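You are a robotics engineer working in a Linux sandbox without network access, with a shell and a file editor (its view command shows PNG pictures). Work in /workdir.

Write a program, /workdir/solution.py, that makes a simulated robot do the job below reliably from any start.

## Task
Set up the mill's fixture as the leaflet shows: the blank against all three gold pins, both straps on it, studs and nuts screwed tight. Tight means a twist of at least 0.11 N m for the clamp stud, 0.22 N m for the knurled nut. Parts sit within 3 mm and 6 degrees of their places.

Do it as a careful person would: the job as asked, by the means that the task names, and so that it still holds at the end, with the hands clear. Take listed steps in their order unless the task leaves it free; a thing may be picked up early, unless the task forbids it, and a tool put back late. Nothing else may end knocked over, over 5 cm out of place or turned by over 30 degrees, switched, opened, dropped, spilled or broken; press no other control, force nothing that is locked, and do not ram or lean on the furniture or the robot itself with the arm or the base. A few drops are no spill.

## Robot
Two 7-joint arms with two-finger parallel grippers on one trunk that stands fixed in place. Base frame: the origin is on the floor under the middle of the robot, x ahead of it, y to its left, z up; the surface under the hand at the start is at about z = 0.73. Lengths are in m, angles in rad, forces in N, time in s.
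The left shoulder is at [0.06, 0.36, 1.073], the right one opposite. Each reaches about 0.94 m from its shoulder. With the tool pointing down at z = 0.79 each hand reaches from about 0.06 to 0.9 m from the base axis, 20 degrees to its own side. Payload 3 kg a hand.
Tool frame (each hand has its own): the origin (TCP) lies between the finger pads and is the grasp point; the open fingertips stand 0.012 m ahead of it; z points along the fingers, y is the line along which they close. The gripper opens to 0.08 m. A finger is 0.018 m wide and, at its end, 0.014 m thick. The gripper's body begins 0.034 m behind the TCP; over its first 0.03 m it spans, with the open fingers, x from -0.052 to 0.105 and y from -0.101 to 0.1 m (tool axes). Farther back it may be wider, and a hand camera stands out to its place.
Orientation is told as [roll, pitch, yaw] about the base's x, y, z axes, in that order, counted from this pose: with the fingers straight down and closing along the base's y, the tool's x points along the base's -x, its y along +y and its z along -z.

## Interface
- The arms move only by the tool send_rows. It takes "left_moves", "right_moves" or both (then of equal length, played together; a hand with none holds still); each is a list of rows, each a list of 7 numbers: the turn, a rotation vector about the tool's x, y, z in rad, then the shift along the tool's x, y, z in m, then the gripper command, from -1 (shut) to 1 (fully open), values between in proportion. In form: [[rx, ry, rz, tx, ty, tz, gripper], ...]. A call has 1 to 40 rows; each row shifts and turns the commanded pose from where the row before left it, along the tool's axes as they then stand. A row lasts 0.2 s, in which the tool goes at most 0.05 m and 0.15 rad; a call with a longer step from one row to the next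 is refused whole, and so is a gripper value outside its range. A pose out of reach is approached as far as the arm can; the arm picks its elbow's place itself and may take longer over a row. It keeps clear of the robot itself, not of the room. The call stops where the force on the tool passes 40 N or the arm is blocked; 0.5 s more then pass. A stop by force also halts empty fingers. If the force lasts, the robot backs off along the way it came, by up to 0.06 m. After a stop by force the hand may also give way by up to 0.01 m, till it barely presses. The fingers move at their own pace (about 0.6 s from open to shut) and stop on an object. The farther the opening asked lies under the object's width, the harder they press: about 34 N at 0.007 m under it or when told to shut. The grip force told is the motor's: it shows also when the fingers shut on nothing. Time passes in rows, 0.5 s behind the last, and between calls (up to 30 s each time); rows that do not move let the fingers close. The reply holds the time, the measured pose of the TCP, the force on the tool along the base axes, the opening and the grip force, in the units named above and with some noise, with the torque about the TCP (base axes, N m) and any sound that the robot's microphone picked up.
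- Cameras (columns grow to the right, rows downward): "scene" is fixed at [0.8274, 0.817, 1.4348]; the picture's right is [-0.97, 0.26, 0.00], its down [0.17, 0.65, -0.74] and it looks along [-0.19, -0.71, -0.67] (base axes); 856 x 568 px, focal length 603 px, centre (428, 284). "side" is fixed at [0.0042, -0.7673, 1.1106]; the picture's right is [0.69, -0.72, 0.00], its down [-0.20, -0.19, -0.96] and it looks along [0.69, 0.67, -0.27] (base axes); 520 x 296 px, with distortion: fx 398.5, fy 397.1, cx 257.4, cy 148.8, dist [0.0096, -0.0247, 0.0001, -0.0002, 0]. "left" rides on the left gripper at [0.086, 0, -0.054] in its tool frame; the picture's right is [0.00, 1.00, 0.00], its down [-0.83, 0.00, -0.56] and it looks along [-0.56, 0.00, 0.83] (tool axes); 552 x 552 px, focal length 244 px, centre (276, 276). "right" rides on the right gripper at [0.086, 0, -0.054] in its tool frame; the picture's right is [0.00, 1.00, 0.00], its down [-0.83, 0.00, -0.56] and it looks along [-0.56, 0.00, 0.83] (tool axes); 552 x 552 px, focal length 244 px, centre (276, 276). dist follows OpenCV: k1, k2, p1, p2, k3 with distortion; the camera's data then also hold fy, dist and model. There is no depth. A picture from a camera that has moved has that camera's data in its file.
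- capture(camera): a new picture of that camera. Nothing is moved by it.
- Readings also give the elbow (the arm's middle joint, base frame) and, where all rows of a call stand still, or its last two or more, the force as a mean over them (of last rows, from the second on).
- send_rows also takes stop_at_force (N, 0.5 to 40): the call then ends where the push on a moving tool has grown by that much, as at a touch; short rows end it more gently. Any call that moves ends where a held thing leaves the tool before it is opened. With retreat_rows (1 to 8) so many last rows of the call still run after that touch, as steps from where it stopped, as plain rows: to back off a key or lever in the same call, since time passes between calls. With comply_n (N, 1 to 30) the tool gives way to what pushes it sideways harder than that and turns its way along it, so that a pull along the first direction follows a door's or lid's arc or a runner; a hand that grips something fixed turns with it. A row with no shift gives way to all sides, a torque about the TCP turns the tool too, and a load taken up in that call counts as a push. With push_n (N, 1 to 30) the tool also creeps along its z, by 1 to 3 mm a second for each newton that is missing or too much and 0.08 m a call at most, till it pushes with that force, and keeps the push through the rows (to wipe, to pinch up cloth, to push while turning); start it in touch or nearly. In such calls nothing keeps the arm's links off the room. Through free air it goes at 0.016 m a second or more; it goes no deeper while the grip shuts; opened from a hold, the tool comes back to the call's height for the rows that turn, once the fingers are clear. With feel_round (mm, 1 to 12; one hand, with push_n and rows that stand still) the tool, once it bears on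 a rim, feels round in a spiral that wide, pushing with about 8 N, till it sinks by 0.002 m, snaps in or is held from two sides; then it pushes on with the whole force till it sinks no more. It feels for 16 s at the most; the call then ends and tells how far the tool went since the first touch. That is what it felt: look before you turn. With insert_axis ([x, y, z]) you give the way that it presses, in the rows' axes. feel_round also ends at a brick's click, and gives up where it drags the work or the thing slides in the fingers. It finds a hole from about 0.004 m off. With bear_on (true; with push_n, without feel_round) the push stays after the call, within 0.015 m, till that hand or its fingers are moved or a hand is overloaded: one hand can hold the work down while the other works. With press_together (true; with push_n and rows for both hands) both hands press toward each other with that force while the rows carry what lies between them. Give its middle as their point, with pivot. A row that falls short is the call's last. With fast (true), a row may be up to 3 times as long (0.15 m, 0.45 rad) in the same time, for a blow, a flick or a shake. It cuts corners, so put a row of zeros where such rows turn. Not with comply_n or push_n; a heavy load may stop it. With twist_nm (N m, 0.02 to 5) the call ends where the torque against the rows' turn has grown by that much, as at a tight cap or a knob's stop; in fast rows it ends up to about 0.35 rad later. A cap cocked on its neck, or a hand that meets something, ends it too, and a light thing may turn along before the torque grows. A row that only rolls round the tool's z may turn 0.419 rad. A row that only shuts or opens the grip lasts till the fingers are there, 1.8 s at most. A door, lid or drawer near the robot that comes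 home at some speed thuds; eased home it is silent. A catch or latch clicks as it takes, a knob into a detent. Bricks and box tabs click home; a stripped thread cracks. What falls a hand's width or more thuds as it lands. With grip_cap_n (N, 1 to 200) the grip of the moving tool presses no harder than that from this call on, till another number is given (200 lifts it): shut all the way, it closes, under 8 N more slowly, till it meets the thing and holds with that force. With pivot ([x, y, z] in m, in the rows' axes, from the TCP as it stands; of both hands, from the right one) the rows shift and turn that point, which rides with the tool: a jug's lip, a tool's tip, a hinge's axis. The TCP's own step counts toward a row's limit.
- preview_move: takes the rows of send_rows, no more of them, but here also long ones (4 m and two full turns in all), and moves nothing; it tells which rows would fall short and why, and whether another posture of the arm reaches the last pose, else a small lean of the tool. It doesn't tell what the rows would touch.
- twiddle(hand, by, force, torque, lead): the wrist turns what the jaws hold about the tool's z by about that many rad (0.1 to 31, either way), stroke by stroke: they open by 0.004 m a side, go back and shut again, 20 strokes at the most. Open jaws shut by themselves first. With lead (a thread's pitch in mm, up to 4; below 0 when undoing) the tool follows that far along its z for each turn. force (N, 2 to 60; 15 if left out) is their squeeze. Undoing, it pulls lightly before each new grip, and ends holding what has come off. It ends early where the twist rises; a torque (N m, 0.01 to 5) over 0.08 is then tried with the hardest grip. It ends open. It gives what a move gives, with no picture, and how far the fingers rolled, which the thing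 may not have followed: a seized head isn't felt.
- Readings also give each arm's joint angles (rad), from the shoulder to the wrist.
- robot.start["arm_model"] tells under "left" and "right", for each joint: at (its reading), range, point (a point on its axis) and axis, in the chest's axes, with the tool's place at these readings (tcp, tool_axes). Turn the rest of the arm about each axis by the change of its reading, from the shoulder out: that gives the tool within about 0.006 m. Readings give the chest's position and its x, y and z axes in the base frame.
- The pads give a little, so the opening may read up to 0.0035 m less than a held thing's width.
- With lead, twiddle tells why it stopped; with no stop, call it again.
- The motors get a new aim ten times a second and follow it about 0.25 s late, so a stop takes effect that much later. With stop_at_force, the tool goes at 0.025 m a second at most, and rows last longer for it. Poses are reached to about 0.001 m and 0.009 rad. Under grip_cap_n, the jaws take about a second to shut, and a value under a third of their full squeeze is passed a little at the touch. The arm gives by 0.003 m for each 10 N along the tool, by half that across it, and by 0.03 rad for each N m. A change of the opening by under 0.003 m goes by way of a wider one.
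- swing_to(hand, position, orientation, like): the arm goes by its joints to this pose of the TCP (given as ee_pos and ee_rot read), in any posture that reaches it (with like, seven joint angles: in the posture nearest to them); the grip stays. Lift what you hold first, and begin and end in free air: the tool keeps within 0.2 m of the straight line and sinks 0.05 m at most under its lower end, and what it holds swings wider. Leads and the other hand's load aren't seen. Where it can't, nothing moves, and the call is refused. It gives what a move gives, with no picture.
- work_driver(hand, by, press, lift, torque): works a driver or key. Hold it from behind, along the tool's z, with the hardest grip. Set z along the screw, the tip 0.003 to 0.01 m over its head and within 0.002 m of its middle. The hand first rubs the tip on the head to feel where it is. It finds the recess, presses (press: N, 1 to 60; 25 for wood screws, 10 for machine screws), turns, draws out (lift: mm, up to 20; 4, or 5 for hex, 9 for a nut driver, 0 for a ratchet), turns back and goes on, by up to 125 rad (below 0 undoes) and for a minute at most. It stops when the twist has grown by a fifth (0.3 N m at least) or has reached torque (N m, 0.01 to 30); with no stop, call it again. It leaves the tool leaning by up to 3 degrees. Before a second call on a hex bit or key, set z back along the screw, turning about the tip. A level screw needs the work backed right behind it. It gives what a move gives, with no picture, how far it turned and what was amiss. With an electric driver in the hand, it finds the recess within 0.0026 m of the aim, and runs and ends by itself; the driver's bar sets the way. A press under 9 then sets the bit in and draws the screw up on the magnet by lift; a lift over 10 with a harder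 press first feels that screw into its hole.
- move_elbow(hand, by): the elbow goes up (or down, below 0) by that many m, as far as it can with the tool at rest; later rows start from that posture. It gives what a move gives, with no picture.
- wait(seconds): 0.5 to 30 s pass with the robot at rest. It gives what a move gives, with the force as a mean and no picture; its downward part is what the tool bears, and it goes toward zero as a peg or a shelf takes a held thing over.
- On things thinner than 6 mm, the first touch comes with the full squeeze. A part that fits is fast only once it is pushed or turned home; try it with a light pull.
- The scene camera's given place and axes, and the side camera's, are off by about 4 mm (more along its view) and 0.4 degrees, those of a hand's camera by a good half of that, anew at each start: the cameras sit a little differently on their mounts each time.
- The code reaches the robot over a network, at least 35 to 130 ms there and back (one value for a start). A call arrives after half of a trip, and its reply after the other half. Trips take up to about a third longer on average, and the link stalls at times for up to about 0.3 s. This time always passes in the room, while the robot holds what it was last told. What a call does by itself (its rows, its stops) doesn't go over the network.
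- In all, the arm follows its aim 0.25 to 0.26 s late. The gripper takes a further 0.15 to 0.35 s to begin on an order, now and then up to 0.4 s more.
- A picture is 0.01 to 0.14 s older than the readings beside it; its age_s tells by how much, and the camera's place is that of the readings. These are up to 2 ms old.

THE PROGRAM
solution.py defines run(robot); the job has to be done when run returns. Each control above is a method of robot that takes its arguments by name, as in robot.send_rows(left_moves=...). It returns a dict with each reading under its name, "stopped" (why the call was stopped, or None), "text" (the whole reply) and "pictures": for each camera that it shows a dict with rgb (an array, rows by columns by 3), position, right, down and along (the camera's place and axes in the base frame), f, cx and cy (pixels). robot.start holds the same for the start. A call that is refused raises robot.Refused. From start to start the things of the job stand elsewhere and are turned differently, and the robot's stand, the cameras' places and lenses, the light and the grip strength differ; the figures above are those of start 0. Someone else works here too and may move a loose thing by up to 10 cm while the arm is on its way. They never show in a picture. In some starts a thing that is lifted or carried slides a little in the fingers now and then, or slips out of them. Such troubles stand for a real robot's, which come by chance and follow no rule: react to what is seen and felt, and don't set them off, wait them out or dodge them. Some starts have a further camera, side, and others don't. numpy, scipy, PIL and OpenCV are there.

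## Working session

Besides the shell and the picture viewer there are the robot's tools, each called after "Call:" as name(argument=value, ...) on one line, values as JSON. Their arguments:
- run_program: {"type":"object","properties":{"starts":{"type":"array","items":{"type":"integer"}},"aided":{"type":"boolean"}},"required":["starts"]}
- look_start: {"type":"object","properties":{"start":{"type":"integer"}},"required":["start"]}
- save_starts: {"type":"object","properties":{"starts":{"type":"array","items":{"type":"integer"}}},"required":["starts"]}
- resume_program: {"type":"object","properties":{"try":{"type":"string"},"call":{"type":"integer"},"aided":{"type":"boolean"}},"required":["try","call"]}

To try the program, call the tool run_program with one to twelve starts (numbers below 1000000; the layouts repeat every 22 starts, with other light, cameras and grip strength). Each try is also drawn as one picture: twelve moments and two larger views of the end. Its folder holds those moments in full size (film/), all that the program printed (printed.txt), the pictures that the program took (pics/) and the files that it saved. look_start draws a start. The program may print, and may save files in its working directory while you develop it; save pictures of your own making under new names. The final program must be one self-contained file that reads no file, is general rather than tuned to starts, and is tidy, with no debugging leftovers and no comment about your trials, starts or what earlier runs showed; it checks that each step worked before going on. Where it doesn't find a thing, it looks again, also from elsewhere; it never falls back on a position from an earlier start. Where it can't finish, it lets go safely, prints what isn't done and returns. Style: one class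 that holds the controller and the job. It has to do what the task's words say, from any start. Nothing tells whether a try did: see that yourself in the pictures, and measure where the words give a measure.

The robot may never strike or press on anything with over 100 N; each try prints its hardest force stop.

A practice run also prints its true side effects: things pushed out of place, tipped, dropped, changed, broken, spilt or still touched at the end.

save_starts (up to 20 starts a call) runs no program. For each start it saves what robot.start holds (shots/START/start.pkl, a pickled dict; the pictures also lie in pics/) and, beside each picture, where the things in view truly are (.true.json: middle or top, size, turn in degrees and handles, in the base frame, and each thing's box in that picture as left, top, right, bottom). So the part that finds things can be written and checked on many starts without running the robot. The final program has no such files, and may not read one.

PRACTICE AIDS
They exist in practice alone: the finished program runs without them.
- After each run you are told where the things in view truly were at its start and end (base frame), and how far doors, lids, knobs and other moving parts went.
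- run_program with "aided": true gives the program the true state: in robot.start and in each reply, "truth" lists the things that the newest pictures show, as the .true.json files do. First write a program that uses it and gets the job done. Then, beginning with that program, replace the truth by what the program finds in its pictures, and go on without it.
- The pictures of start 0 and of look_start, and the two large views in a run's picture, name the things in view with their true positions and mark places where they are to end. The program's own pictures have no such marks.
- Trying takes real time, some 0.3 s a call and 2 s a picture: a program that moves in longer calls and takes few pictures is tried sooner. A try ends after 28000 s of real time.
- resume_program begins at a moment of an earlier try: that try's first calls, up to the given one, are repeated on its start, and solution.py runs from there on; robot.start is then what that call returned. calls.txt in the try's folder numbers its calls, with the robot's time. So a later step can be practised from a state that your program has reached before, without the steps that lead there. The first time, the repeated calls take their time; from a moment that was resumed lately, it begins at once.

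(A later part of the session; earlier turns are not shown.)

```bash
cd /workdir; cat src/e_plan.py src/f_arm.py
```

```text
    def posture(self, hand, tools):
        """How the arm stands, elbow up, at each tool pose; the risk is infinite where it cannot."""
        x, z = tools[:, :3, 0], tools[:, :3, 2]
        flange = tools[:, :3, 3] - 0.207 * z - self.shoulder[hand]
        forearm = unit(flange) - 0.4 * UP
        for _ in range(4):
            outward = unit(forearm - z * (forearm * z).sum(1, keepdims=True))
            wrist = flange - 0.088 * outward
            span = np.linalg.norm(wrist, axis=1, keepdims=True)
            dip = 0.212 + np.arccos(np.minimum((span ** 2 + 0.0476) / (0.7856 * span), 1))
            across = unit(np.cross(UP, wrist))
            forearm = (wrist * np.cos(dip) + np.cross(across, wrist) * np.sin(dip)) / span
        span, bend = span[:, 0], (np.cross(forearm, z) * across).sum(1)
        roll = SIDE[hand] * np.arctan2((np.cross(outward, x) * z).sum(1), -(outward * x).sum(1))
        roll = (roll - MID_ROLL + np.pi) % (2 * np.pi) - np.pi
        risk = 40 * np.maximum(span - 0.695, 0) + np.maximum(0.5 - bend, 0) + 0.2 * (roll / ROLL_SPAN) ** 6
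        risk[(span > 0.713) | (span < 0.25) | (bend < 0.2) | (np.abs(roll) > ROLL_SPAN)
             | (SIDE[hand] * tools[:, 1, 3] < -0.27)] = np.inf
        return Record(risk=risk, wrist=wrist + self.shoulder[hand], forearm=forearm, aside=np.cross(outward, z),
                      roll=roll + MID_ROLL)

    def height_maps(self, without=None):
        """The height of everything but one part on a fine grid, a layer for each of the MARGINS."""
        heights = cv2.resize(np.maximum(self.clutter, np.float32(self.table)), None, fx=2, fy=2)
        bodies = [carry(pose, body.points) for pose, body in self.bodies(without)]
        for points in sorted(bodies, key=lambda points: points[:, 2].max()):
            paint(heights, 2 * self.cells(points, AREA), points[:, 2].max())
        return cv2.merge([cv2.dilate(heights, disc(2 * beside / CELL)) + above for beside, above, _ in MARGINS])

    def intrusion(self, maps, poses, points):
        """How deep points that ride on each pose reach into each layer of the height maps."""
        to_grid = np.array([[0, 2, 0, -2 * AREA[2]], [2, 0, 0, -2 * AREA[0]], [0, 0, CELL, 0]]) / CELL
        rows, points = (to_grid @ poses).astype(np.float32), np.c_[points, np.ones(len(points))].astype(np.float32)
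        depths = np.empty((len(poses), len(MARGINS)))
        for first in range(0, len(poses), 200):
            column, row, z = rows[first:first + 200].transpose(1, 0, 2) @ points.T
            layers = cv2.split(cv2.remap(maps, column, row, cv2.INTER_NEAREST, borderMode=cv2.BORDER_REPLICATE))
            depths[first:first + 200] = np.transpose([(layer - z).max(1) for layer in layers])
        return depths

    def arm_intrusion(self, maps, hand, tools):
        """The same for the undersides of the wrist and the forearm."""
        arm, poses = self.posture(hand, tools), np.tile(np.eye(4), (len(BOWLS), len(tools), 1, 1))
        poses[..., :3, 3] = [arm.wrist - back * arm.forearm + left * arm.aside for back, left in BOWLS]
        return self.intrusion(maps, poses.reshape(-1, 4, 4), BOWL).reshape(len(BOWLS), len(tools), -1).max(0)

    def rate(self, station, grasps, maps):
        """For each hand and grasp: the least risk of holding a part at a station, and in which of its poses."""
        tools = station.poses @ np.array([grasp.pose for grasp in grasps])[:, None]
        tools[..., 2, 3] += station.drop
        usable = np.array([grasp.tilt <= station.tilt and grasp.offset <= station.offset for grasp in grasps])[:, None]
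        usable = usable & (tools[..., 2, 2] < -0.45) & (np.abs(tools[..., 2, 1]) < 0.45)
        risks, tools = np.full((2, *usable.shape), np.inf), tools[usable]
        widths = np.array([grasp.width + 2 * station.gap for grasp in grasps])[np.nonzero(usable)[0]]
        reach = np.array([self.posture(hand, tools).risk for hand in HANDS])
        depths = np.full((2, len(tools), len(MARGINS)), np.inf)
        for width in set(widths):
            able = (widths == width) & (reach.min(0) < np.inf)
            depths[:, able] = np.max([self.intrusion(maps, frame(station.shift * part) @ tools[able], hand_points(width))
                                      for part in ((0, 0.5, 1) if station.shift.any() else (0,))], axis=0)
        for index, hand in enumerate(HANDS):
            able = (reach[index] < np.inf) & (depths[index, :, 0] <= 0)
            if able.any():
                depths[index, able] = np.maximum(depths[index, able], self.arm_intrusion(maps, hand, tools[able]))
        for missed in station.misses:
            reach += 2 * (np.abs((tools - missed) * [1, 1, 1, 20]).max((1, 2)) < 0.4)
        risks[:, usable] = (reach + 0.5 * (1 + tools[:, 2, 2]) + 3 * np.abs(tools[:, 2, 1]) + station.risk
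                            + np.where(depths > 0, [margin[2] for margin in MARGINS], 0).sum(2))
        return risks.min(2), risks.argmin(2)

    def way_out(self, part, maps):
        """The shortest level shift that frees a part from what overhangs it."""
        points = carry(part.pose, part.shape.points)
        rim = self.rim(points)
        if self.intrusion(maps, frame(UP * (points[:, 2].max() + 4 * MM))[None], rim)[0, 0] < 0:
            return np.zeros(3)
        shifts = np.vstack([circle(length, 0) for length in range(3, 100, 3)])
        poses = np.array([frame(shift + UP * (points[:, 2].min() + 5 * MM)) for shift in shifts])
        free = self.intrusion(maps, poses, rim)[:, 1] < 0
        return shifts[free.argmax()] * free.any()

    @staticmethod
    def rim(points):
        """Points along the edge of the shadow that a thing casts straight down on z = 0."""
        corners = points[cv2.convexHull(points[:, :2].astype(np.float32), returnPoints=False)[:, 0]]
        return np.linspace(corners, np.roll(corners, 1, axis=0), 16).reshape(-1, 3) * [1, 1, 0]

    def free_spots(self, part):
        """Places on the table, within reach of both hands if possible, each with its risk."""
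        bare = np.zeros(GRID, np.uint8)
        for pose, body in self.bodies(part):
            paint(bare, self.cells(carry(pose, body.points), AREA), 1)
        bare = self.bench & (1 - bare) & (self.clutter == 0)
        room = np.minimum(cv2.distanceTransform(bare, cv2.DIST_L2, 5) * CELL, 0.08)
        places = np.dstack([*np.indices(GRID) * CELL, np.zeros(GRID)]) + [AREA[0], AREA[2], self.table]
        reach = np.max([np.linalg.norm((places - shoulder)[..., :2], axis=2) for shoulder in self.shoulder.values()], 0)
        risk = np.where(room > 0.025, 8 * (0.08 - room) + 3 * np.maximum(reach - 0.72, 0), np.inf)
        spots = []
        while len(spots) < 6 and risk.min() < np.inf:
            cell = np.unravel_index(risk.argmin(), GRID)
            spots.append((places[cell], risk[cell]))
            risk[np.linalg.norm(places - places[cell], axis=2) < 0.08] = np.inf
        return spots

    def stopovers(self, part, rests, maps):
        """Stations at which a part can be set down to be gripped anew: on the table, or in a free hole."""
        shape, stations = part.shape, []
        for rest in rests:
            points = (shape.points - shape.middle) @ rest.T
            resting = frame(-(rest @ shape.middle) - UP * points[:, 2].min(), rest)
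            round_and_upright = rest is UPRIGHT and not shape.folds
            for place, risk in [] if round_and_upright and part.name == "stud" else self.free_spots(part):
                turns = spun(frame(place), 1 if round_and_upright else 12)
                clear = self.intrusion(maps, turns, self.rim(points) + 0.01 * UP)[:, 3] < 0
                stations += [station(spun(pose @ resting, SPINS if round_and_upright else shape.folds or 2), risk=risk)
                             for pose in turns[clear]]
            for hole in [*POSTS, BALL] if round_and_upright and part.name in SPIGOTS else []:
                mouth, depth = self.fixture @ frame(np.r_[hole, 0] * MM), SPIGOTS[part.name] * MM
                if self.intrusion(maps, mouth[None], circle(5, 5))[0, 0] < 0:
                    poses = spun(shifted(mouth, -depth * UP), SPINS)
                    stations.append(station(poses, depth=depth, push=14, risk=0.8, gap=LEAVING_GAP))
                    stations.append(half_way(stations[-1]))
        return stations

    def goal(self, name, place, yaw, depth):
        pose = self.fixture @ frame(np.multiply(place, MM), turn(z=yaw))
        return station(spun(pose, KINDS[name].folds or SPINS), final=True, depth=depth * MM, gap=LEAVING_GAP,
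                       **LIMITS.get(name, {}))

    def plan(self, part, goals, gap=TAKING_GAP):
        """The first move of the surest way that takes a part to one of the goals, or None."""
        maps, move, count = self.height_maps(part), None, len(goals)
        source = station(spun(part.pose, part.shape.folds or SPINS), gap=gap, misses=part.misses,
                         shift=np.zeros(3) if part.goal else self.way_out(part, maps))
        goals = goals + [half_way(goal) for goal in goals if part.name in PEGS]
        for limit, rests, good in ((0.45, [], 0.9), (np.inf, [], 2.2), (np.inf, [UPRIGHT], 5.5),
                                   (np.inf, [LYING, SIDEWAYS[0]][:1 + (part.name == "block")], np.inf)):
            grasps = [grasp for grasp in grasps_of(part.name) if grasp.risk < limit]
            if rests:
                added = self.stopovers(part, rests, maps)
            else:
                stations, ratings, added = [], [], [source, *goals]
            stations, ratings = stations + added, ratings + [self.rate(new, grasps, maps) for new in added]
            tables = np.array([risks for risks, _ in ratings])
            onward = np.array([0 if 0 < index <= len(goals) else np.inf for index in range(len(stations))])
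            for _ in range(4):
                leaving = tables + onward[:, None, None]
                leaving[0] = np.inf
                totals = tables + leaving.min(0) + [grasp.risk for grasp in grasps]
                onward = np.minimum(onward, totals.min((1, 2)) + DETOUR)
            if totals[0].min() < np.inf:
                hand, grasp = np.unravel_index(totals[0].argmin(), totals[0].shape)
                goal = leaving[:, hand, grasp].argmin()
                move = Record(part=part, hand=HANDS[hand], grasp=grasps[grasp], opening=grasps[grasp].width + 2 * gap,
                              source=source.poses[ratings[0][1][hand, grasp]], shift=source.shift, goal=stations[goal],
                              target=stations[goal].poses[ratings[goal][1][hand, grasp]], risk=totals[0].min())
                if move.risk < good:
                    break
        return move if move or gap == TIGHT_GAP else self.plan(part, goals[:count], TIGHT_GAP)

    def plan_drag(self, part):
        """A move that drags a part to where it has more room, or None."""
        maps, points, pinches = self.height_maps(part), carry(part.pose, part.shape.points), pinches_of(part)
        floor = (np.abs(maps[..., 0] - points[:, 2].min()) < 5 * MM) & cv2.resize(self.bench, None, fx=2, fy=2)
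        room = cv2.distanceTransform(floor, cv2.DIST_L2, 5).clip(0, 25) * CELL / 2
        moves = []
        for shift in np.vstack([circle(length, 0, corners=16) for length in (25, 45)]):
            path = sample(room, 2 * self.cells(self.rim(points) + np.linspace(0, shift, 8)[:, None], AREA))
            blocked = (path == 0).sum(1)
            if blocked[-1] == 0 and blocked.max() == blocked[0]:
                risks = self.rate(station(part.pose[None], shift=shift), pinches, maps)[0]
                risks += [pinch.risk for pinch in pinches]
                hand, pinch = np.unravel_index(risks.argmin(), risks.shape)
                reach = min(np.linalg.norm(points[0] + shift - shoulder) for shoulder in self.shoulder.values())
                moves.append(Record(part=part, hand=HANDS[hand], grasp=pinches[pinch], source=part.pose, shift=shift,
                                    opening=pinches[pinch].width + 2 * TAKING_GAP,
                                    risk=risks.min() - 100 * path[-1].min() + 20 * max(reach - 0.75, 0)))
        return min((move for move in moves if move.risk < np.inf), key=lambda move: move.risk, default=None)

    # Moving

    def tool(self, hand):
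        axes = Rotation.from_euler("xyz", self.state[f"{hand}_ee_rot"]).as_matrix() @ DOWN_POSE
        return frame(self.state[f"{hand}_ee_pos"], axes)

    def width(self, hand):
        return self.state[f"{hand}_width"] / MM

    def note(self, hand, reply, aimed=None):
        """Keeps track of the commanded pose, round which the measured one scatters."""
        self.state, doubt = reply, self.doubt[hand]
        if aimed is None or reply["stopped"]:
            self.aim[hand], doubt[:] = self.tool(hand), (20, 2)
            return
        error = np.linalg.solve(aimed, self.tool(hand))
        way = np.linalg.norm((aimed - self.aim[hand])[:3, 3])
        strayed = np.linalg.norm([error[:3, 3], rotvec(error[:3, :3])], axis=1) > (3 * MM, 0.05)
        doubt += 0.02 + np.array([doubt[1] * (8 * way) ** 2, 0]) + 20 * strayed
        trust = doubt / (doubt + 1) * (way > MM)
        doubt *= 1 - trust
        self.aim[hand] = aimed @ frame(trust[0] * error[:3, 3], turn(*trust[1] * rotvec(error[:3, :3])))

    def send(self, hand, poses, openings=None, **options):
        """Takes the tool through poses, a row for each; tells why it stopped early, if it did."""
        openings = np.broadcast_to(self.opening[hand] if openings is None else openings, len(poses)).clip(0, 80)
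        for first in range(0, len(poses), 40):
            chain = [self.aim[hand], *poses[first:first + 40]]
            steps = [np.linalg.solve(*pair) for pair in zip(chain, chain[1:])]
            rows = [[*rotvec(step[:3, :3]), *step[:3, 3], opening / 40 - 1]
                    for step, opening in zip(steps, openings[first:])]
            reply = self.robot.send_rows(**{f"{hand}_moves": np.round(rows, 6).tolist()}, **options)
            self.note(hand, reply, None if "push_n" in options else chain[-1])
            if reply["stopped"]:
                break
        self.opening[hand] = float(openings[-1])
        return self.state["stopped"]

    def grip(self, hand, opening, **options):
        self.send(hand, [self.aim[hand]], opening, **options)

    def line(self, hand, start, goal, step=0.04):
        """Poses that lead straight from one to another, with the wrist turning the way that it can."""
        ends = []
        for pose, roll in zip((start, goal), self.posture(hand, np.array([start, goal])).roll):
            lean = unit(np.cross(pose[:3, 2], UP)) * np.arccos(np.clip(-pose[2, 2], -1, 1))
            yaw = rotvec(turn(*-lean) @ pose[:3, :3] @ DOWN_POSE)[2]
            rough = np.arctan2(*(pose[:3, 3] - self.shoulder[hand])[1::-1]) + SIDE[hand] * roll
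            ends.append(np.r_[pose[:3, 3], lean[:2], rough + (yaw - rough + np.pi) % (2 * np.pi) - np.pi])
        change = np.abs(ends[1] - ends[0])
        count = int(max(np.linalg.norm(change[:3]) / step, (np.hypot(*change[3:5]) + change[5]) / 0.135)) + 1
        return [frame(at[:3], turn(*at[3:5]) @ turn(z=at[5]) @ DOWN_POSE) for at in np.linspace(*ends, count + 1)[1:]]

    def straight(self, hand, goal, step=0.02, **options):
        return self.send(hand, self.line(hand, self.aim[hand], goal, step), **options)

    def rise(self, hand, height, **options):
        return self.straight(hand, shifted(self.aim[hand], height * UP), **options)

    def headroom(self, hand, tools, load=None):
        """How far each tool pose has to rise for the hand and its load to pass well over everything."""
        maps = self.height_maps(load)
        points = hand_points(max(self.opening[hand], round(self.width(hand), -1)))
        if load:
            points = np.vstack([points, carry(load.held, load.shape.points)])
        depths = np.maximum(self.intrusion(maps, tools, points), self.arm_intrusion(maps, hand, tools))
        return np.maximum(depths[:, -1], self.table + 0.07 - (tools[:, 2, :3] @ points.T).min(1) - tools[:, 2, 3]) + 0.015

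    def travel(self, hand, goal, opening=None, load=None):
        """Rises, crosses over everything on the way and comes down to the goal; the other hand makes room."""
        if self.active not in (hand, None):
            self.park(self.active)
        self.active = hand
        if opening is not None:
            self.opening[hand] = opening
        self.raise_elbow(hand)
        start = self.aim[hand]
        way = np.array([start, *self.line(hand, start, goal, 0.02)])
        level = (way[:, 2, 3] + self.headroom(hand, way, load)).max()
        over = [shifted(pose, UP * max(level - pose[2, 3], 0)) for pose in (start, goal)]
        poses = (self.line(hand, start, over[0], 0.03) + [over[0]] + self.line(hand, *over) + [over[1]]
                 + self.line(hand, over[1], goal, 0.02) + [goal])
        stopped = self.send(hand, poses)
        log("  travel", hand, goal[:3, 3] * 1000, "level %.3f" % level, len(poses), "err", (self.tool(hand) - goal)[:3, 3] * 1000, rotvec(self.tool(hand)[:3, :3] @ goal[:3, :3].T) * 100, np.array(self.state[hand + "_joint angles"]))  #D
        self.raise_elbow(hand)
        return not stopped and np.abs(self.tool(hand) - goal).max() < 0.03

    def raise_elbow(self, hand):
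        """Keeps the arm in the upright plane that the planning takes for granted."""
        if abs(np.sin(self.state[f"{hand}_joint angles"][1:3]).prod()) > 0.35:
            self.note(hand, self.robot.move_elbow(hand=hand, by=0.3), self.aim[hand])
            log("elbow", hand, np.array(self.state[hand + "_joint angles"]))  #D

    def park(self, hand):
        """Takes a hand out of the way, and unwinds its arm there."""
        self.active, place = None, [0.40, 0.50 * SIDE[hand], self.table + 0.32]
        arrived = any(self.travel(hand, frame(place, DOWN_POSE)) for _ in range(2))
        if not arrived or abs(self.state[f"{hand}_joint angles"][2]) > 0.5:
            self.note(hand, self.robot.swing_to(hand=hand, position=place, orientation=[0, 0, 0], like=PARKED))
            log("swung", hand, np.array(self.state[hand + "_joint angles"]))  #D
        self.active = None

    # Looking

    def look(self, hand):
        view = self.make_view(hand, self.robot.capture(camera=hand)["pictures"][hand], self.width(hand) * MM)
        if hand in self.gains:
            self.label(view)
            for part in self.parts:
                if "tray" in part.name and part.pose is not None:
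                    self.hide(view, part.pose, part.shape.pieces[0])
        return view

    def viewpoint(self, hand, point, lean, yaw, distance):
        """A tool pose from which the hand's camera sees a point; lean and yaw count from the arm's line."""
        toward = unit((point - self.shoulder[hand]) * [1, 1, 0])
        axes = turn(z=np.arctan2(toward[1], toward[0])) @ turn(y=-lean) @ turn(z=yaw) @ DOWN_POSE
        sight = unit(CAMERA_MOUNT[:3, 2] - 0.15 * CAMERA_MOUNT[:3, 1])
        tool = frame(point - axes @ (distance * sight + CAMERA_MOUNT[:3, 3]), axes)
        tools = np.array([shifted(tool, -back * toward) for back in np.arange(0, 0.4, 0.01)])
        tools[:, 2, 3] += np.maximum(self.headroom(hand, tools), 0)
        return tools[(self.posture(hand, tools).risk < 0.5).argmax()]

    def sweep(self, hand, yaw=0.0):
        """Pictures of the hand's half of the table."""
        views = []
        for x, pitch, y in [(0.55, 0.2, y) for y in (0.1, 0.32, 0.54)] + [(0.745, 0, y) for y in (0.54, 0.32, 0.1)]:
            axes = turn(z=yaw * SIDE[hand]) @ turn(y=pitch) @ DOWN_POSE
            self.travel(hand, frame((x, y * SIDE[hand], self.table + 0.25), axes), 80)
            views.append(self.look(hand))
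        return views

    def get_bearings(self):
        """Finds the fixture, calibrates both hand cameras on it, and maps the table."""
        self.park("right")
        views = {hand: self.sweep(hand) for hand in HANDS}
        rings = [found for hand in HANDS for view in views[hand]
                 if (found := self.gold_rings(view, self.table + PLATE_HEIGHT))]
        if not rings:
            raise RuntimeError("the fixture was not found")
        middle = np.median([found[0].mean(0) for found in rings], axis=0) - np.r_[np.mean(PINS, axis=0), 0] * MM
        for hand in reversed(HANDS):
            for lean, yaw in ((0, 0), (0.3, 0), (0, 1.3), (0.3, 1.3), (0.3, -1.3), (0, -1.3)):
                tool = self.viewpoint(hand, middle, lean, yaw, 0.21)
                self.travel(hand, shifted(tool, UP * max(middle[2] + 0.09 - tool[2, 3], 0)))
                views[hand].append(self.look(hand))
            misfit = self.calibrate(hand, views[hand])
            log("calibrated", hand, misfit, self.plate[hand][:3, 3] * 1000, self.mount[hand][:3, 3] * 1000)  #D
            if misfit > 0.7:
                raise RuntimeError(f"the {hand} camera could not be calibrated on the fixture")
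        left, right = self.plate.values()
        self.fixture = frame((left[:3, 3] + right[:3, 3]) / 2, left[:3, :3])
        self.table = self.fixture[2, 3] - PLATE_HEIGHT
        for hand in HANDS:
            self.balance(hand, views[hand])
            for view in views[hand]:
                self.label(view)
        views = views["left"] + views["right"]
        self.map_table(views)
        self.search(self.parts, views)
        self.map_clutter(views)
```

```bash
cd /workdir; cat src/g_act.py src/h_job.py; sort -n tmp/mem.txt | sed -n '1p;$p'
```

```text
    # Finding a part again

    def survey(self, point, distance):
        """Pictures of a point from three sides."""
        reach = {hand: np.linalg.norm(point - self.shoulder[hand]) - 0.1 * (hand == self.active) for hand in HANDS}
        hand, views = min(reach, key=reach.get), []
        for yaw in (1.3, 0, -1.3):
            self.travel(hand, self.viewpoint(hand, point, 0, yaw, distance), 80)
            views.append(self.look(hand))
            keep_view("survey", views[-1])  #D
        return views

    def inspect(self, part, point, radius, distance):
        """Looks for a part round a point, and for those of its neighbours that are no longer where they were."""
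        views = self.survey(point, distance)
        strays = [(other, other.pose) for other in self.loose() if other is not part and other.pose is not None
                  and np.linalg.norm(middle_of(other) - point) < 0.1
                  and self.match(views, other.shape, other.pose) < LIKELY]
        part.pose, part.score = None, 0
        self.search([part], views, self.area_round(point, radius), thorough=True)
        log("inspect", part.name, point * 1000, radius, "->", part.score, *describe(part), "strays", [o.name for o, _ in strays])  #D
        for other, pose in strays:
            other.pose, other.score, other.inspected = None, 0, False
            self.search([other], views, self.area_round(point, 0.14), thorough=True)
            log("stray", other.name, other.score, *describe(other))  #D
            if other.score < CLEAR:
                other.pose = pose

    def area_round(self, point, radius):
        corners = np.round(self.cells(point + [[-radius], [radius]], AREA)[:, ::-1]).clip(0, GRID)
        return (corners * CELL + [AREA[0], AREA[2]]).T.ravel()

    def find(self, part, point):
        """Finds a part and its exact pose: near a point, else round about, else anywhere on the table."""
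        for attempt in range(4):
            if point is not None:
                self.inspect(part, point, 0.035, 0.17)
                if part.score > CLEAR - 0.04 * attempt:
                    part.inspected = True
                    return
            if attempt == 0 and point is not None:
                self.inspect(part, point, 0.16, 0.28)
            elif attempt < 3:
                self.search_table(part, (0, 0.9, -0.9)[attempt])
            point = None if part.pose is None else middle_of(part)
        raise RuntimeError(f"a {part.name} cannot be found")

    def search_table(self, part, yaw):
        hands = sorted(HANDS, key=lambda hand: hand != self.active)
        views = [view for hand in hands for view in self.sweep(hand, yaw)]
        part.pose, part.score = None, 0
        self.search([part], views, thorough=True)

    # Taking and leaving

    def grab(self, move, force=200):
        """Comes down over a part that is seen to be there and shuts the fingers; tells whether they hold it."""
        hand, part, grasp, opening = move.hand, move.part, move.grasp, move.opening
        if not self.travel(hand, shifted(move.source @ grasp.pose, HOVER * UP), opening):
            return False
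        view = self.look(hand)
        turns = part.shape.folds or abs(move.source[2, 2]) < 0.9
        seen = self.fit([view], part.shape, move.source, (0.004, 0.004, 1e-5, 1e-4, 1e-4, 0.1 if turns else 1e-4),
                        (7, 4, 2, 1.5))
        score, agrees = self.match([view], part.shape, seen), apart(part.shape, seen, move.source) < 4 * MM
        keep_view("hover_" + part.name, view, name_=part.name, prior=move.source, pose=seen)  #D
        log("hover", part.name, "score", score, "moved", (seen - move.source)[:3, 3] * 1000, apart(part.shape, seen, move.source) * 1000)  #D
        if score < 0.15 or not (part.inspected or agrees and score > LIKELY):
            return False
        part.pose = seen if agrees else move.source
        tool = part.pose @ grasp.pose
        self.straight(hand, shifted(tool, (HOVER - 0.012) * UP))
        touched = self.straight(hand, tool, stop_at_force=4)
        log("down", (self.tool(hand) - tool)[:3, 3] * 1000, self.state[hand + "_ft_force"])  #D
        if self.tool(hand)[2, 3] - tool[2, 3] < 3 * MM:
            if touched:
                self.rise(hand, 0.7 * MM)
            self.grip(hand, 0, grip_cap_n=force)
            log("gripped", self.width(hand), grasp.width, self.state[hand + "_ft_force"], self.state[hand + "_finger_force"])  #D
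            if self.holds(hand) and (grasp.rough or self.grips_as_planned(move)):
                part.held = np.linalg.solve(self.tool(hand), part.pose)
                part.held[1, 3] -= carry(part.held, part.shape.middle)[1]
                return True
        self.let_go(hand, opening)
        return False

    def take(self, move):
        """Grips a part and lifts it; tells whether it is in the hand."""
        hand = move.hand
        if not self.grab(move):
            return False
        if move.shift.any():
            self.rise(hand, 2 * MM)
            self.straight(hand, shifted(self.aim[hand], move.shift), stop_at_force=15)
        if not self.rise(hand, 0.03, stop_at_force=15) and self.holds(hand):
            log("lifted", self.width(hand), self.state[hand + "_ft_force"])  #D
            self.carrying = move
            return True
        self.let_go(hand, move.opening)
        return False

    def holds(self, hand):
        return 3 < self.width(hand) and self.opening[hand] == 0

    def grips_as_planned(self, move):
        return -3.5 < self.width(move.hand) - move.grasp.width < 1.5

    def let_go(self, hand, opening):
        self.grip(hand, opening, grip_cap_n=200)
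        self.carrying = None
        self.rise(hand, HOVER, stop_at_force=15)

    def check_hold(self, move):
        """Measures how the part sits between the fingers; tells whether that is still as it was gripped."""
        part, view, tool = move.part, self.look(move.hand), self.tool(move.hand)
        pose = self.track([view], part.shape, tool @ part.held, tool[:3, [2, 0, 1]], 0.0002)
        held = np.linalg.solve(tool, pose)
        slide = np.linalg.norm(carry(held, part.shape.middle) - carry(part.held, part.shape.middle))
        twist = np.linalg.norm(rotvec(held[:3, :3] @ part.held[:3, :3].T))
        keep_view("held_" + part.name, view, name_=part.name, prior=tool @ part.held, pose=pose, tool=tool)  #D
        log("held", part.name, "edges", self.edge_match([view], part.shape, tool @ part.held)[0], self.edge_match([view], part.shape, pose)[0], "shift", (carry(held, part.shape.middle) - carry(part.held, part.shape.middle)) * 1000, "turn", np.degrees(twist), "w", self.width(move.hand), "SLID" * int(slide > 2.5 * MM or twist > 0.07))  #D
        part.held = held
        return slide < 2.5 * MM and twist < 0.07 and self.grips_as_planned(move)

    def leave(self, move):
        """Brings the held part to its goal and lets go of it there; tells whether it got there."""
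        hand, part, goal = move.hand, move.part, move.goal
        target = self.as_seen(hand, shifted(move.target, goal.shift))
        thread = goal.final and SCREWS.get(part.name)
        if thread:
            target = self.wound_back(hand, target @ np.linalg.inv(part.held), target) @ part.held
        allowed = goal.depth + 4 * MM if thread else goal.drop + 3 * MM if goal.depth else np.inf

        def tool_at(height):
            return shifted(target, height * UP) @ np.linalg.inv(part.held)

        def short():
            return (self.tool(hand) @ part.held - target)[2, 3]

        for attempt in range(3):
            if not self.travel(hand, tool_at(goal.depth + 0.025), load=part) or not self.holds(hand):
                return False
            if not self.check_hold(move) and goal.final:
                return False
            self.straight(hand, tool_at(goal.depth + 0.013))
            self.straight(hand, tool_at(goal.depth + 0.006))
            self.straight(hand, tool_at(goal.drop or -6 * MM), stop_at_force=goal.push)
            log("touch", short() * 1000, (self.tool(hand) - tool_at(0))[:2, 3] * 1000, self.state[hand + "_ft_force"])  #D
            if self.holds(hand) and (short() > allowed or thread and attempt):
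                self.send(hand, [self.aim[hand]] * 2, push_n=max(goal.push, 8), feel_round=3,
                          insert_axis=(-self.aim[hand][2, :3]).tolist())
                log("felt", short() * 1000, (self.tool(hand) - tool_at(0))[:2, 3] * 1000, self.state[hand + "_ft_force"])  #D
            if not self.holds(hand):
                return False
            if short() < allowed and (not thread or self.start_thread(hand, target)):
                break
            self.rise(hand, goal.depth + 0.02 - short(), stop_at_force=15)
        else:
            return False
        if goal.drop and short() < goal.drop - 2 * MM:
            self.rise(hand, goal.drop - 2 * MM - short())
        self.seat(move, target)
        return True

    def seat(self, move, target):
        """Screws down or beds the held part if it needs that, and lets go of it."""
        hand, part, opening = move.hand, move.part, move.grasp.width + 2 * move.goal.gap
        if move.goal.final and part.name in SCREWS:
            self.carrying, opening = None, SCREWS[part.name].width + 2 * TAKING_GAP
            self.screw_home(move, target)
            self.tighten(hand, part.name, target)
        elif move.goal.final and part.name == "blank":
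            self.bed_blank(hand)
        part.pose = move.target
        self.let_go(hand, opening)

    def set_down(self, move):
        """Leaves the held part in the open, or else where it came from."""
        part, maps, side = move.part, self.height_maps(move.part), HANDS.index(move.hand)
        choices = [(5, move.source, station([move.source], shift=move.shift))]
        for place in self.stopovers(part, part.shape.rests[:2], maps):
            risks, turns = self.rate(place, [move.grasp], maps)
            choices.append((risks[side, 0], place.poses[turns[side, 0]], place))
        _, target, goal = min(choices, key=lambda choice: choice[0])
        log("SET DOWN", part.name, target[:3, 3] * 1000)  #D
        return self.leave(Record(**vars(move) | dict(goal=goal, target=target)))

    def drag_clear(self, part):
        """Pinches a part that cannot be taken where it lies, and drags it into the open."""
        move = self.plan_drag(part)
        log("DRAG", part.name, move and (move.hand, move.risk, move.grasp.width, move.shift * 1000))  #D
        if not move:
            raise RuntimeError(f"no grip takes a {part.name} to its place")
        if self.grab(move, force=12):
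            self.straight(move.hand, shifted(self.aim[move.hand], move.shift + MM * UP), 0.005, stop_at_force=10)
            part.pose = self.tool(move.hand) @ part.held
            self.let_go(move.hand, move.opening)
        self.find(part, middle_of(part))

    # Screwing and bedding

    def wound_back(self, hand, tool, axis):
        """A tool pose turned back about an upright axis, as far as the wrist goes."""
        angle = ROLL_SPAN + SIDE[hand] * (MID_ROLL - self.posture(hand, tool[None]).roll[0])
        return swung(tool, axis[:3, 3], angle * UP)

    def start_thread(self, hand, axis):
        """Turns a stud or nut under a light push; tells whether it then stands a light pull."""
        poses = [swung(self.aim[hand], axis[:3, 3], -angle * UP) for angle in np.linspace(0, 2 * ROLL_SPAN, 39)[1:]]
        self.send(hand, poses, push_n=6, twist_nm=0.15)
        brief(self, hand, "started")  #D
        if not self.holds(hand):
            return False
        stopped = self.straight(hand, shifted(self.aim[hand], 8 * MM * UP), 2 * MM, stop_at_force=8)
        brief(self, hand, "pulled")  #D
        return (stopped or self.state[f"{hand}_ft_force"][2] < -5) and self.holds(hand)

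    def wind_back(self, hand, axis, height, opening):
        """Opens the fingers, rolls the wrist back for a whole stroke and centres the hand on an axis."""
        start = self.wound_back(hand, frame(axis[:3, 3] + height * UP, DOWN_POSE), axis)
        start = start @ frame(axes=turn(z=ROLL_SPAN - STROKE / 2))
        turned = (rotvec(start[:3, :3].T @ self.aim[hand][:3, :3])[2] + 0.1) % (2 * np.pi) - 0.1
        self.grip(hand, opening)
        self.straight(hand, start @ frame(axes=turn(z=turned)))
        self.send(hand, [self.aim[hand] @ frame(axes=turn(z=-angle)) for angle in np.linspace(0, turned, 16)[1:]])

    def screw_home(self, move, axis):
        """Runs a started stud or nut down with a grip that slips at the seat."""
        hand, thread = move.hand, SCREWS[move.part.name]
        height = (self.tool(hand) @ move.part.held - axis)[2, 3]
        while height > -LEAD:
            self.wind_back(hand, axis, max(height, 0) + move.grasp.pose[2, 3], move.opening)
            self.grip(hand, 0, grip_cap_n=thread.clutch)
            stroke = [self.aim[hand] @ frame(UP * LEAD * angle / (2 * np.pi), turn(z=angle))
                      for angle in np.linspace(0, STROKE, 15)[1:]]
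            stopped = self.send(hand, stroke, twist_nm=0.09)
            brief(self, hand, "stroke %.1f" % (height * 1000))  #D
            height -= LEAD * STROKE / (2 * np.pi)
            if stopped and height < LEAD:
                break

    def tighten(self, hand, name, axis):
        """Tightens a stud or nut by its knurl."""
        thread = SCREWS[name]
        self.wind_back(hand, axis, (self.aim[hand] - axis)[2, 3], thread.width + 2 * TAKING_GAP)
        if self.rise(hand, thread.knurl - (self.aim[hand] - axis)[2, 3], stop_at_force=4):
            self.rise(hand, MM)
        for torque in thread.torques:
            self.grip(hand, 0, grip_cap_n=200)
            brief(self, hand, "knurl")  #D
            if abs(self.width(hand) - thread.width) > 4:
                break
            self.note(hand, self.robot.twiddle(hand=hand, by=6, force=30, torque=torque, lead=LEAD / MM))
            if "torque" in (self.state["stopped"] or ""):
                return
        self.let_go(hand, thread.width + 2 * TAKING_GAP)
        raise RuntimeError(f"a {name} does not come tight")

    def bed_blank(self, hand):
        """Slides the held blank till the pins stop it, then eases off so that they stand upright against it."""
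        axes, stops = self.plate[hand][:3, :3], np.zeros(3)
        for index, way in enumerate(axes.T[:2]):
            self.straight(hand, shifted(self.aim[hand], 10 * MM * way), 0.8 * MM, stop_at_force=5)
            stops[index] = self.tool(hand)[:3, 3] @ way - PIN_PLAY
            brief(self, hand, "slid")  #D
            self.straight(hand, shifted(self.aim[hand], -2 * PIN_PLAY * way))
        for _ in range(10):
            tool = self.tool(hand)
            error = axes @ ((stops - tool[:3, 3] @ axes) * [1, 1, 0])
            askew = np.arctan(axes[:, 1] @ tool[:3, 1] / (axes[:, 0] @ tool[:3, 1]))
            log("creep", error * 1000, askew * 1000)  #D
            if np.linalg.norm(error) < 0.2 * MM and abs(askew) < 0.003:
                break
            step = error * min(1, 0.4 * MM / (np.linalg.norm(error) + 1e-9))
            self.send(hand, [shifted(swung(self.aim[hand], tool[:3, 3], -np.clip(askew, -0.004, 0.004) * UP), step)])

    # Checking

    def as_seen(self, hand, pose):
        """A pose near the fixture, as one hand measures it."""
        return self.plate[hand] @ np.linalg.solve(self.fixture, pose)

    def locate(self, part, views):
        """The pose of a part that is seen in or just over its place, else None."""
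        hand, shape = views[0].hand, part.shape
        place = self.as_seen(hand, min(part.goal.poses, key=lambda pose: apart(shape, pose, part.pose)))
        if part.name in SHIFTABLE:
            fits = [self.track(views, shape, place)]
        else:
            fits = [self.fit(views, shape, shifted(place, height * UP), (0.0007, 0.0007, 0.003, 1e-4, 1e-4, 1e-4))
                    for height in (0, 0.5 * part.goal.depth, part.goal.depth)]
        scores = [self.edge_match(views, shape, pose)[0] - 0.05 * (pose is not fits[0]) for pose in fits]
        seen = fits[np.argmax(scores)]
        keep_view("placed_" + part.name, views[-1], name_=part.name, prior=place, pose=seen)  #D
        log("placed", part.name, len(views), "edges", np.array(scores), "off", (seen - place)[:3, 3] * 1000, np.degrees(rotvec(seen[:3, :3] @ place[:3, :3].T)[2]))  #D
        return self.fixture @ np.linalg.solve(self.plate[hand], seen) if max(scores) > 0.33 else None

    def sits_right(self, part, pose):
        if part.name == "blank":
            pins = carry(np.linalg.solve(pose, self.fixture), np.c_[PINS, np.zeros(3)] * MM) / MM
            gaps = (np.abs(pins[:, :2]) - (60, 25)).max(1) - 8
            log("gaps", gaps)  #D
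            return gaps.max() < 0.4 and np.linalg.norm((pose - self.fixture)[:2, 3]) < 2.8 * MM
        place = min(part.goal.poses, key=lambda place: apart(part.shape, place, pose))
        twist = np.linalg.norm(rotvec(pose[:3, :3] @ place[:3, :3].T))
        return np.linalg.norm((pose - place)[:3, 3]) < 2.2 * MM and twist < 0.055

    def confirm(self, part, views=None):
        """Makes sure by sight that a part sits in its place; else sets it right, or notes it as loose."""
        seen = views and self.locate(part, views)
        for _ in range(4):
            if seen is None or not self.sits_right(part, seen):
                seen = self.locate(part, self.survey(middle_of(part), 0.18))
            if seen is None:
                part.goal = None
                return self.find(part, middle_of(part))
            if self.sits_right(part, seen):
                return None
            part.pose, part.inspected = seen, True
            if part.name not in (*SHIFTABLE, *SCREWS):
                part.goal = None
                return None
            self.reseat(part)
        raise RuntimeError(f"a {part.name} does not stay in its place")

    def reseat(self, part):
        """Without lifting it, shifts the blank or a strap back to its place, or screws a stud or nut on down."""
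        move = self.plan(part, [part.goal])
        log("RESEAT", part.name, move and move.goal.final)  #D
        if move and move.goal.final and self.grab(move):
            target = self.as_seen(move.hand, move.target)
            if part.name in SHIFTABLE:
                tool = shifted(target, move.goal.shift / 2) @ np.linalg.inv(part.held)
                self.straight(move.hand, tool, 2 * MM, stop_at_force=12)
            self.seat(move, target)

    def review(self):
        """Checks that the blank and the straps have kept their places."""
        views = self.survey(self.fixture[:3, 3] + 0.045 * UP, 0.2)
        for part in self.parts:
            if part.name in SHIFTABLE:
                self.confirm(part, views)
                if part.goal is None:
                    raise RuntimeError(f"a {part.name} has left its place")

    # The job

    def loose(self):
        return [part for part in self.parts if part.shape.faces and part.goal is None]

    def carry_out(self, move):
        """Takes a part to the move's goal, and finds it again if that goes wrong."""
        hand, part = move.hand, move.part
        log("MOVE", part.name, hand, "final" if move.goal.final else "relay", "risk", move.risk, "grasp", move.grasp.risk, move.grasp.width, move.grasp.pose[:3, 3] * 1000, "tilts", np.degrees(np.arccos([-(pose @ move.grasp.pose)[2, 2] for pose in (move.source, move.target)])), "from", move.source[:3, 3] * 1000, "to", move.target[:3, 3] * 1000, "shift", move.shift * 1000)  #D
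        if not self.take(move):
            part.misses.append(move.source @ move.grasp.pose)
            self.find(part, middle_of(part))
            return
        part.inspected, part.score = False, 1
        arrived = self.leave(move)
        if not arrived and self.holds(hand) and self.set_down(move):
            self.find(part, middle_of(part))
            return
        if not arrived:
            log("LOST", part.name)  #D
            part.pose = self.tool(hand) @ part.held
            self.let_go(hand, move.opening)
        if move.goal.final and np.linalg.norm((part.pose - move.target)[:2, 3]) < 0.03:
            part.goal = move.goal
            self.confirm(part, [self.look(hand)] if arrived and part.name != "blank" else None)
        elif not arrived:
            self.find(part, middle_of(part) * [1, 1, 0] + (self.table + 0.03) * UP)

    def install(self, name, goals):
        """Brings all parts of one sort to their places, the hardest to handle first."""
        for _ in range(6 + 6 * len(goals)):
            checkpoint(self)  #D
            loose = [part for part in self.loose() if part.name == name]
            if not loose:
                return
            if name == "nut":
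                self.review()
            for part in loose:
                if part.pose is None:
                    self.find(part, None)
                elif not part.inspected and (part.score < CLEAR or part.pose[2, 2] < 0.999):
                    self.find(part, middle_of(part))
            free = [goal for goal in goals if not any(
                part.goal and np.array_equal(part.goal.poses, goal.poses) for part in self.parts)]
            moves = [move for part in loose if (move := self.plan(part, free))]
            if moves:
                self.carry_out(max(moves, key=lambda move: move.risk))
            elif not loose[0].inspected:
                self.find(loose[0], middle_of(loose[0]))
            else:
                self.drag_clear(loose[0])
        raise RuntimeError(f"a {name} does not go into its place")

    def work(self):
        try:
            resumed(self)  #D
            self.get_bearings()
            for p in self.parts: log(p.name, *describe(p), p.score)  #D
            for name, steps in itertools.groupby(STEPS, lambda step: step[0]):
                self.install(name, [self.goal(*step) for step in steps])
            self.review()
            print("The fixture is set up.")
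            log("DONE")  #D
        except (RuntimeError, self.robot.Refused) as trouble:
            log("TROUBLE", trouble)  #D
            print(f"Not finished: {trouble}. Still loose: {', '.join(part.name for part in self.loose()) or 'nothing'}.")
            if self.carrying:
                self.set_down(self.carrying)
        if self.active:
            self.park(self.active)


def run(robot):
    cv2.setNumThreads(1)
    job = FixtureJob(robot)
    attach(job)  #D
    job.work()
351
1443
```

```bash
cd /workdir; W=190 tmp/L 021_start1 "MOVE blank" | grep -v -E "creep|stroke" | head -120
```

```text
311 629.8 MOVE blank right final risk 1.93 grasp 0.99 50 [ 3.5 0. 30.06] tilts [30. 30.] from [ 498.86 -305.65 730.79] to [ 616.05 -118.85 804.79] shift [0. 0. 0.]
314 639.8 hover blank score 0.94 moved [-0.35 -0.75 -0. ] 1.06
316 643.1 down [0.07 0.09 0.24] [1.3, 0.3, -0.5]
317 644.3 gripped 49.70 50 [-0.1, 0.3, 1.2] 42.30
318 646.1 lifted 49.80 [-0.4, -0.7, -4.6]
320 654.5 held blank edges 0.62 0.78 shift [0.45 0. 0.65] turn 0.20 w 49.80
323 658.5 touch -1.25 [0.43 0.07] [0.1, 0.5, -3.7]
324 660.6 slid pos [ 616.6 -118.5 835.3] q7 -0.60 F [-2.1, 0.4, -3.4] T [-0.01, 0.08, 0.0] w 49.8 grip 42.30 STOP
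326 664.6 slid pos [ 615.2 -112.9 835.9] q7 -0.59 F [0.1, -0.5, -4.1] T [0.03, 0.0, -0.01] w 49.8 grip 41.50 STOP
345 688.5 placed blank 3 edges [0.65] off [-0.37 -0.34 -0. ] 0.35
345 688.5 gaps [-0.06 -0.42 -0.36]
345 688.5 MOVE strap right final risk 0.93 grasp 0.56 30 [ 1.22 0. 16.89] tilts [10. 10.] from [ 473.17 -518.45 730.79] to [614.77 -26.95 832.79] shift [0. 0. 0.]
347 695.8 hover strap score 0.73 moved [-0.04 0.47 -0. ] 0.63
349 699.0 down [-0.52 -0.72 1.61] [-0.4, 0.9, -0.2]
350 700.2 gripped 29.80 30 [-0.1, -0.2, 0.6] 42.00
351 702.0 lifted 29.80 [-0.4, -0.5, -2.7]
353 707.1 held strap edges 0.77 0.81 shift [-0.33 0.05 0.78] turn 0.20 w 29.80
356 711.5 touch 8.27 [-0.83 0.35] [3.2, 0.1, -3.6]
357 729.5 felt -2.03 [-0.73 -2.45] [2.9, -0.8, 5.1]
360 733.9 placed strap 1 edges [0.5] off [-0.47 -0.71 -0. ] 2.80
360 733.9 MOVE strap right final risk 0.63 grasp 0.38 30 [ 0. 0. 17.5] tilts [0. 0.] from [ 547.46 -419.41 730.79] to [ 614.93 -212.95 832.79] shift [0. 0. 0.]
362 739.4 hover strap score 0.71 moved [ 0.3 -0.07 -0. ] 0.31
364 742.7 down [ 0.64 -0.73 1.61] [0.7, 0.1, 0.4]
365 743.9 gripped 29.50 30 [-0.3, 1.0, 0.0] 41.90
366 745.8 lifted 29.50 [0.1, -0.3, -2.9]
368 750.6 held strap edges 0.74 0.72 shift [ 0.09 -0.04 0.32] turn 0.15 w 29.50
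371 755.1 touch -1.62 [0.18 0.61] [0.4, 0.7, -2.9]
374 759.1 placed strap 1 edges [0.7] off [ 0.02 -0.27 -0. ] -0.09
374 759.1 MOVE washer right final risk 0.27 grasp 0.07 26 [0. 0. 9.5] tilts [0. 0.] from [ 680.56 -388.89 750.79] to [ 614.93 -212.95 846.79] shift [0. 0. 0.]
376 763.4 hover washer score 0.69 moved [ 0.29 -0.04 -0. ] 0.29
378 766.6 down [-0.55 0.02 0.21] [-0.9, -0.3, -0.8]
379 767.9 gripped 24.70 26 [-0.5, -0.3, -0.4] 42.80
380 769.7 lifted 24.70 [0.3, -0.4, -0.7]
382 772.9 held washer edges 0.43 0.56 shift [-0.23 -0.02 -0.58] turn 0.36 w 24.70
385 776.1 touch 15.37 [0.75 0.63] [0.6, 1.8, 0.7]
386 776.1 .. send_rows {'push_n': 8, 'feel_round': 3, 'insert_axis': [-0.004999979166692709, -0.002999958000136399, 0.9999830000856664]} | the right tool went since the first touch: [-0.0001
386 779.9 felt 1.18 [0.65 1.03] [0.3, -0.2, 0.8]
390 784.7 placed washer 1 edges [ 0.66 0.09 -0.04] off [ 0.11 -0.02 0.99] 0.00
390 784.7 MOVE washer right final risk 0.27 grasp 0.07 26 [0. 0. 9.5] tilts [0. 0.] from [ 680.4 -343.24 750.79] to [614.77 -26.95 846.79] shift [0. 0. 0.]
392 788.1 hover washer score 0.67 moved [-0.06 0.63 0. ] 0.63
394 791.4 down [-0.14 -0.09 0.71] [0.2, 0.3, -0.1]
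395 792.6 gripped 24.30 26 [0.0, 0.9, -0.1] 41.90
396 794.5 lifted 24.30 [0.4, 0.4, -0.3]
398 798.5 held washer edges 0.60 0.64 shift [-0.14 -0.01 -0.33] turn 0.11 w 24.30
401 801.7 touch 8.03 [-0.31 0.79] [1.4, 0.8, 0.3]
404 805.7 placed washer 1 edges [ 0.62 0.03 -0.04] off [-0.09 0.15 1.05] -0.00
410 816.5 placed blank 3 edges [0.51] off [-0.68 -0.42 -0. ] 0.23
410 816.5 gaps [ 0.2 -0.05 -0.25]
410 816.5 gaps [ 0.2 -0.05 -0.25]
410 816.5 placed strap 3 edges [0.65] off [-0.02 -0.46 -0. ] 0.21
410 816.5 placed strap 3 edges [0.54] off [-0.46 -1.55 -0. ] 2.96
416 831.3 search nut [0.76]
416 831.3 inspect nut [ 630.29 -367.1 743.22] 0.04 -> 0.76 [ 630.55 -367.38 743.32] tilt 13 strays []
416 831.3 MOVE nut right relay risk 2.65 grasp 0.79 34 [ 2.39 0. 23.58] tilts [11.35 20. ] from [ 632.89 -367.35 733.09] to [ 452.5 -245. 730.79] shift [0. 0. 0.]
418 835.7 hover nut score 0.82 moved [ 0.39 -0.54 0. ] 0.66
420 839.0 down [-0.41 -0.69 1.08] [-0.1, -0.1, 0.3]
421 840.2 gripped 33.20 34 [0.1, -0.2, 3.2] 42.10
422 842.0 lifted 33.20 [0.5, 0.0, -1.0]
424 846.9 held nut edges 0.28 0.59 shift [ 0.79 -0.03 1.1 ] turn 0.23 w 33.20
427 850.0 touch -1.66 [-0.44 -0.99] [0.5, -1.0, 0.7]
435 866.0 placed blank 3 edges [0.52] off [-0.64 -0.28 -0. ] 0.28
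435 866.0 gaps [ 0.19 -0.11 -0.4 ]
435 866.0 gaps [ 0.19 -0.11 -0.4 ]
435 866.0 placed strap 3 edges [0.68] off [ 0.03 -0.49 -0. ] 0.14
435 866.0 placed strap 3 edges [0.55] off [-0.36 -1.65 -0. ] 2.92
435 866.0 MOVE nut right final risk 0.14 grasp 0.04 34 [ 0. 0. 18.] tilts [0. 0.] from [ 622.52 -486.64 730.79] to [ 614.93 -212.95 851.79] shift [0. 0. 0.]
437 872.7 hover nut score 0.70 moved [0.74 0.06 0. ] 0.74
439 876.1 down [ 0.45 -0.82 -0.69] [0.5, -0.6, 0.4]
440 877.8 gripped 33.60 34 [-0.1, -0.1, 0.6] 41.50
441 879.6 lifted 33.60 [0.3, 0.1, -1.3]
443 887.5 held nut edges 0.53 0.64 shift [-0.01 0.02 -0.65] turn 0.12 w 33.60
446 890.6 touch 10.55 [0.47 0.11] [-0.8, -0.4, 0.4]
447 898.8 started pos [ 615.2 -214. 876.5] q7 1.67 F [-3.0, -0.6, 3.7] T [-0.03, 0.14, 0.0] w 33.6 grip 42.30 None
448 900.5 pulled pos [ 615.1 -214. 876.6] q7 1.67 F [-0.4, 1.1, -0.1] T [0.0, 0.04, -0.02] w 33.6 grip 42.40 STOP
483 975.5 knurl pos [ 614.8 -212.9 871.3] q7 -3.35 F [-0.9, 1.4, 0.1] T [-0.04, -0.05, -0.02] w 33.4 grip 42.10 None
487 995.6 placed nut 1 edges [0.7 0.1 0.21] off [ 0.16 -0.01 -0.79] 0.00
493 1009.0 placed blank 3 edges [0.5] off [-0.74 -0.47 -0. ] 0.46
493 1009.0 gaps [ 0.37 -0.11 -0.26]
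493 1009.0 gaps [ 0.37 -0.11 -0.26]
493 1009.0 placed strap 3 edges [0.51] off [ 0.05 -0.28 -0. ] 0.52
493 1009.0 placed strap 3 edges [0.55] off [-0.4 -1.67 -0. ] 2.98
493 1009.0 MOVE nut left final risk 0.04 grasp 0.04 34 [ 0. 0. 18.] tilts [0. 0.] from [ 452.5 -245. 730.79] to [614.77 -26.95 851.79] shift [0. 0. 0.]
496 1022.6 elbow left [ 0.92 0.88 0.1 1.44 -0.11 0.83 0.53]
497 1022.6 hover nut score 0.75 moved [-1.72 -0.75 -0. ] 1.88
499 1025.9 down [ 0.52 -0.85 0.01] [0.3, -1.3, 0.5]
500 1027.6 gripped 33.50 34 [-0.1, -0.3, -0.2] 41.60
501 1029.6 lifted 33.50 [-0.2, -0.3, -0.8]
503 1034.6 held nut edges 0.51 0.65 shift [-0.25 0.02 0.61] turn 0.44 w 33.50
506 1037.8 touch 9.09 [-0.11 -1.87] [1.7, -4.1, -3.8]
507 1046.0 started pos [615.6 -27.3 877.2] q7 -3.05 F [-2.5, -2.1, 6.0] T [-0.19, 0.17, 0.03] w 33.5 grip 42.10 None
508 1047.7 pulled pos [615.5 -27.1 877.2] q7 -3.05 F [1.3, -5.3, -0.5] T [-0.04, 0.02, -0.01] w 33.5 grip 41.80 STOP
543 1121.0 knurl pos [614.9 -26.3 869.8] q7 1.96 F [1.4, 0.2, 2.0] T [-0.02, 0.02, 0.01] w 33.3 grip 41.90 None
547 1142.9 placed nut 1 edges [0.76 0.12 0.22] off [ 0.01 -0.11 -0.69] -0.00
549 1149.6 swung left [-0.39 -0.54 0. 2.65 0. 1.02 -0.39]
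555 1161.4 placed blank 3 edges [0.5] off [-0.63 -0.3 -0. ] 0.30
555 1161.4 gaps [ 0.18 -0.13 -0.38]
555 1161.4 gaps [ 0.18 -0.13 -0.38]
555 1161.4 placed strap 3 edges [0.49] off [ 0.03 -0.1 -0. ] 0.60
555 1161.4 placed strap 3 edges [0.44] off [-0.26 -1.88 -0. ] 2.67
555 1161.4 DONE
557 1168.9 elbow right [-0.19 -0.55 -0.19 2.66 -0.12 1.03 -0.29]
```

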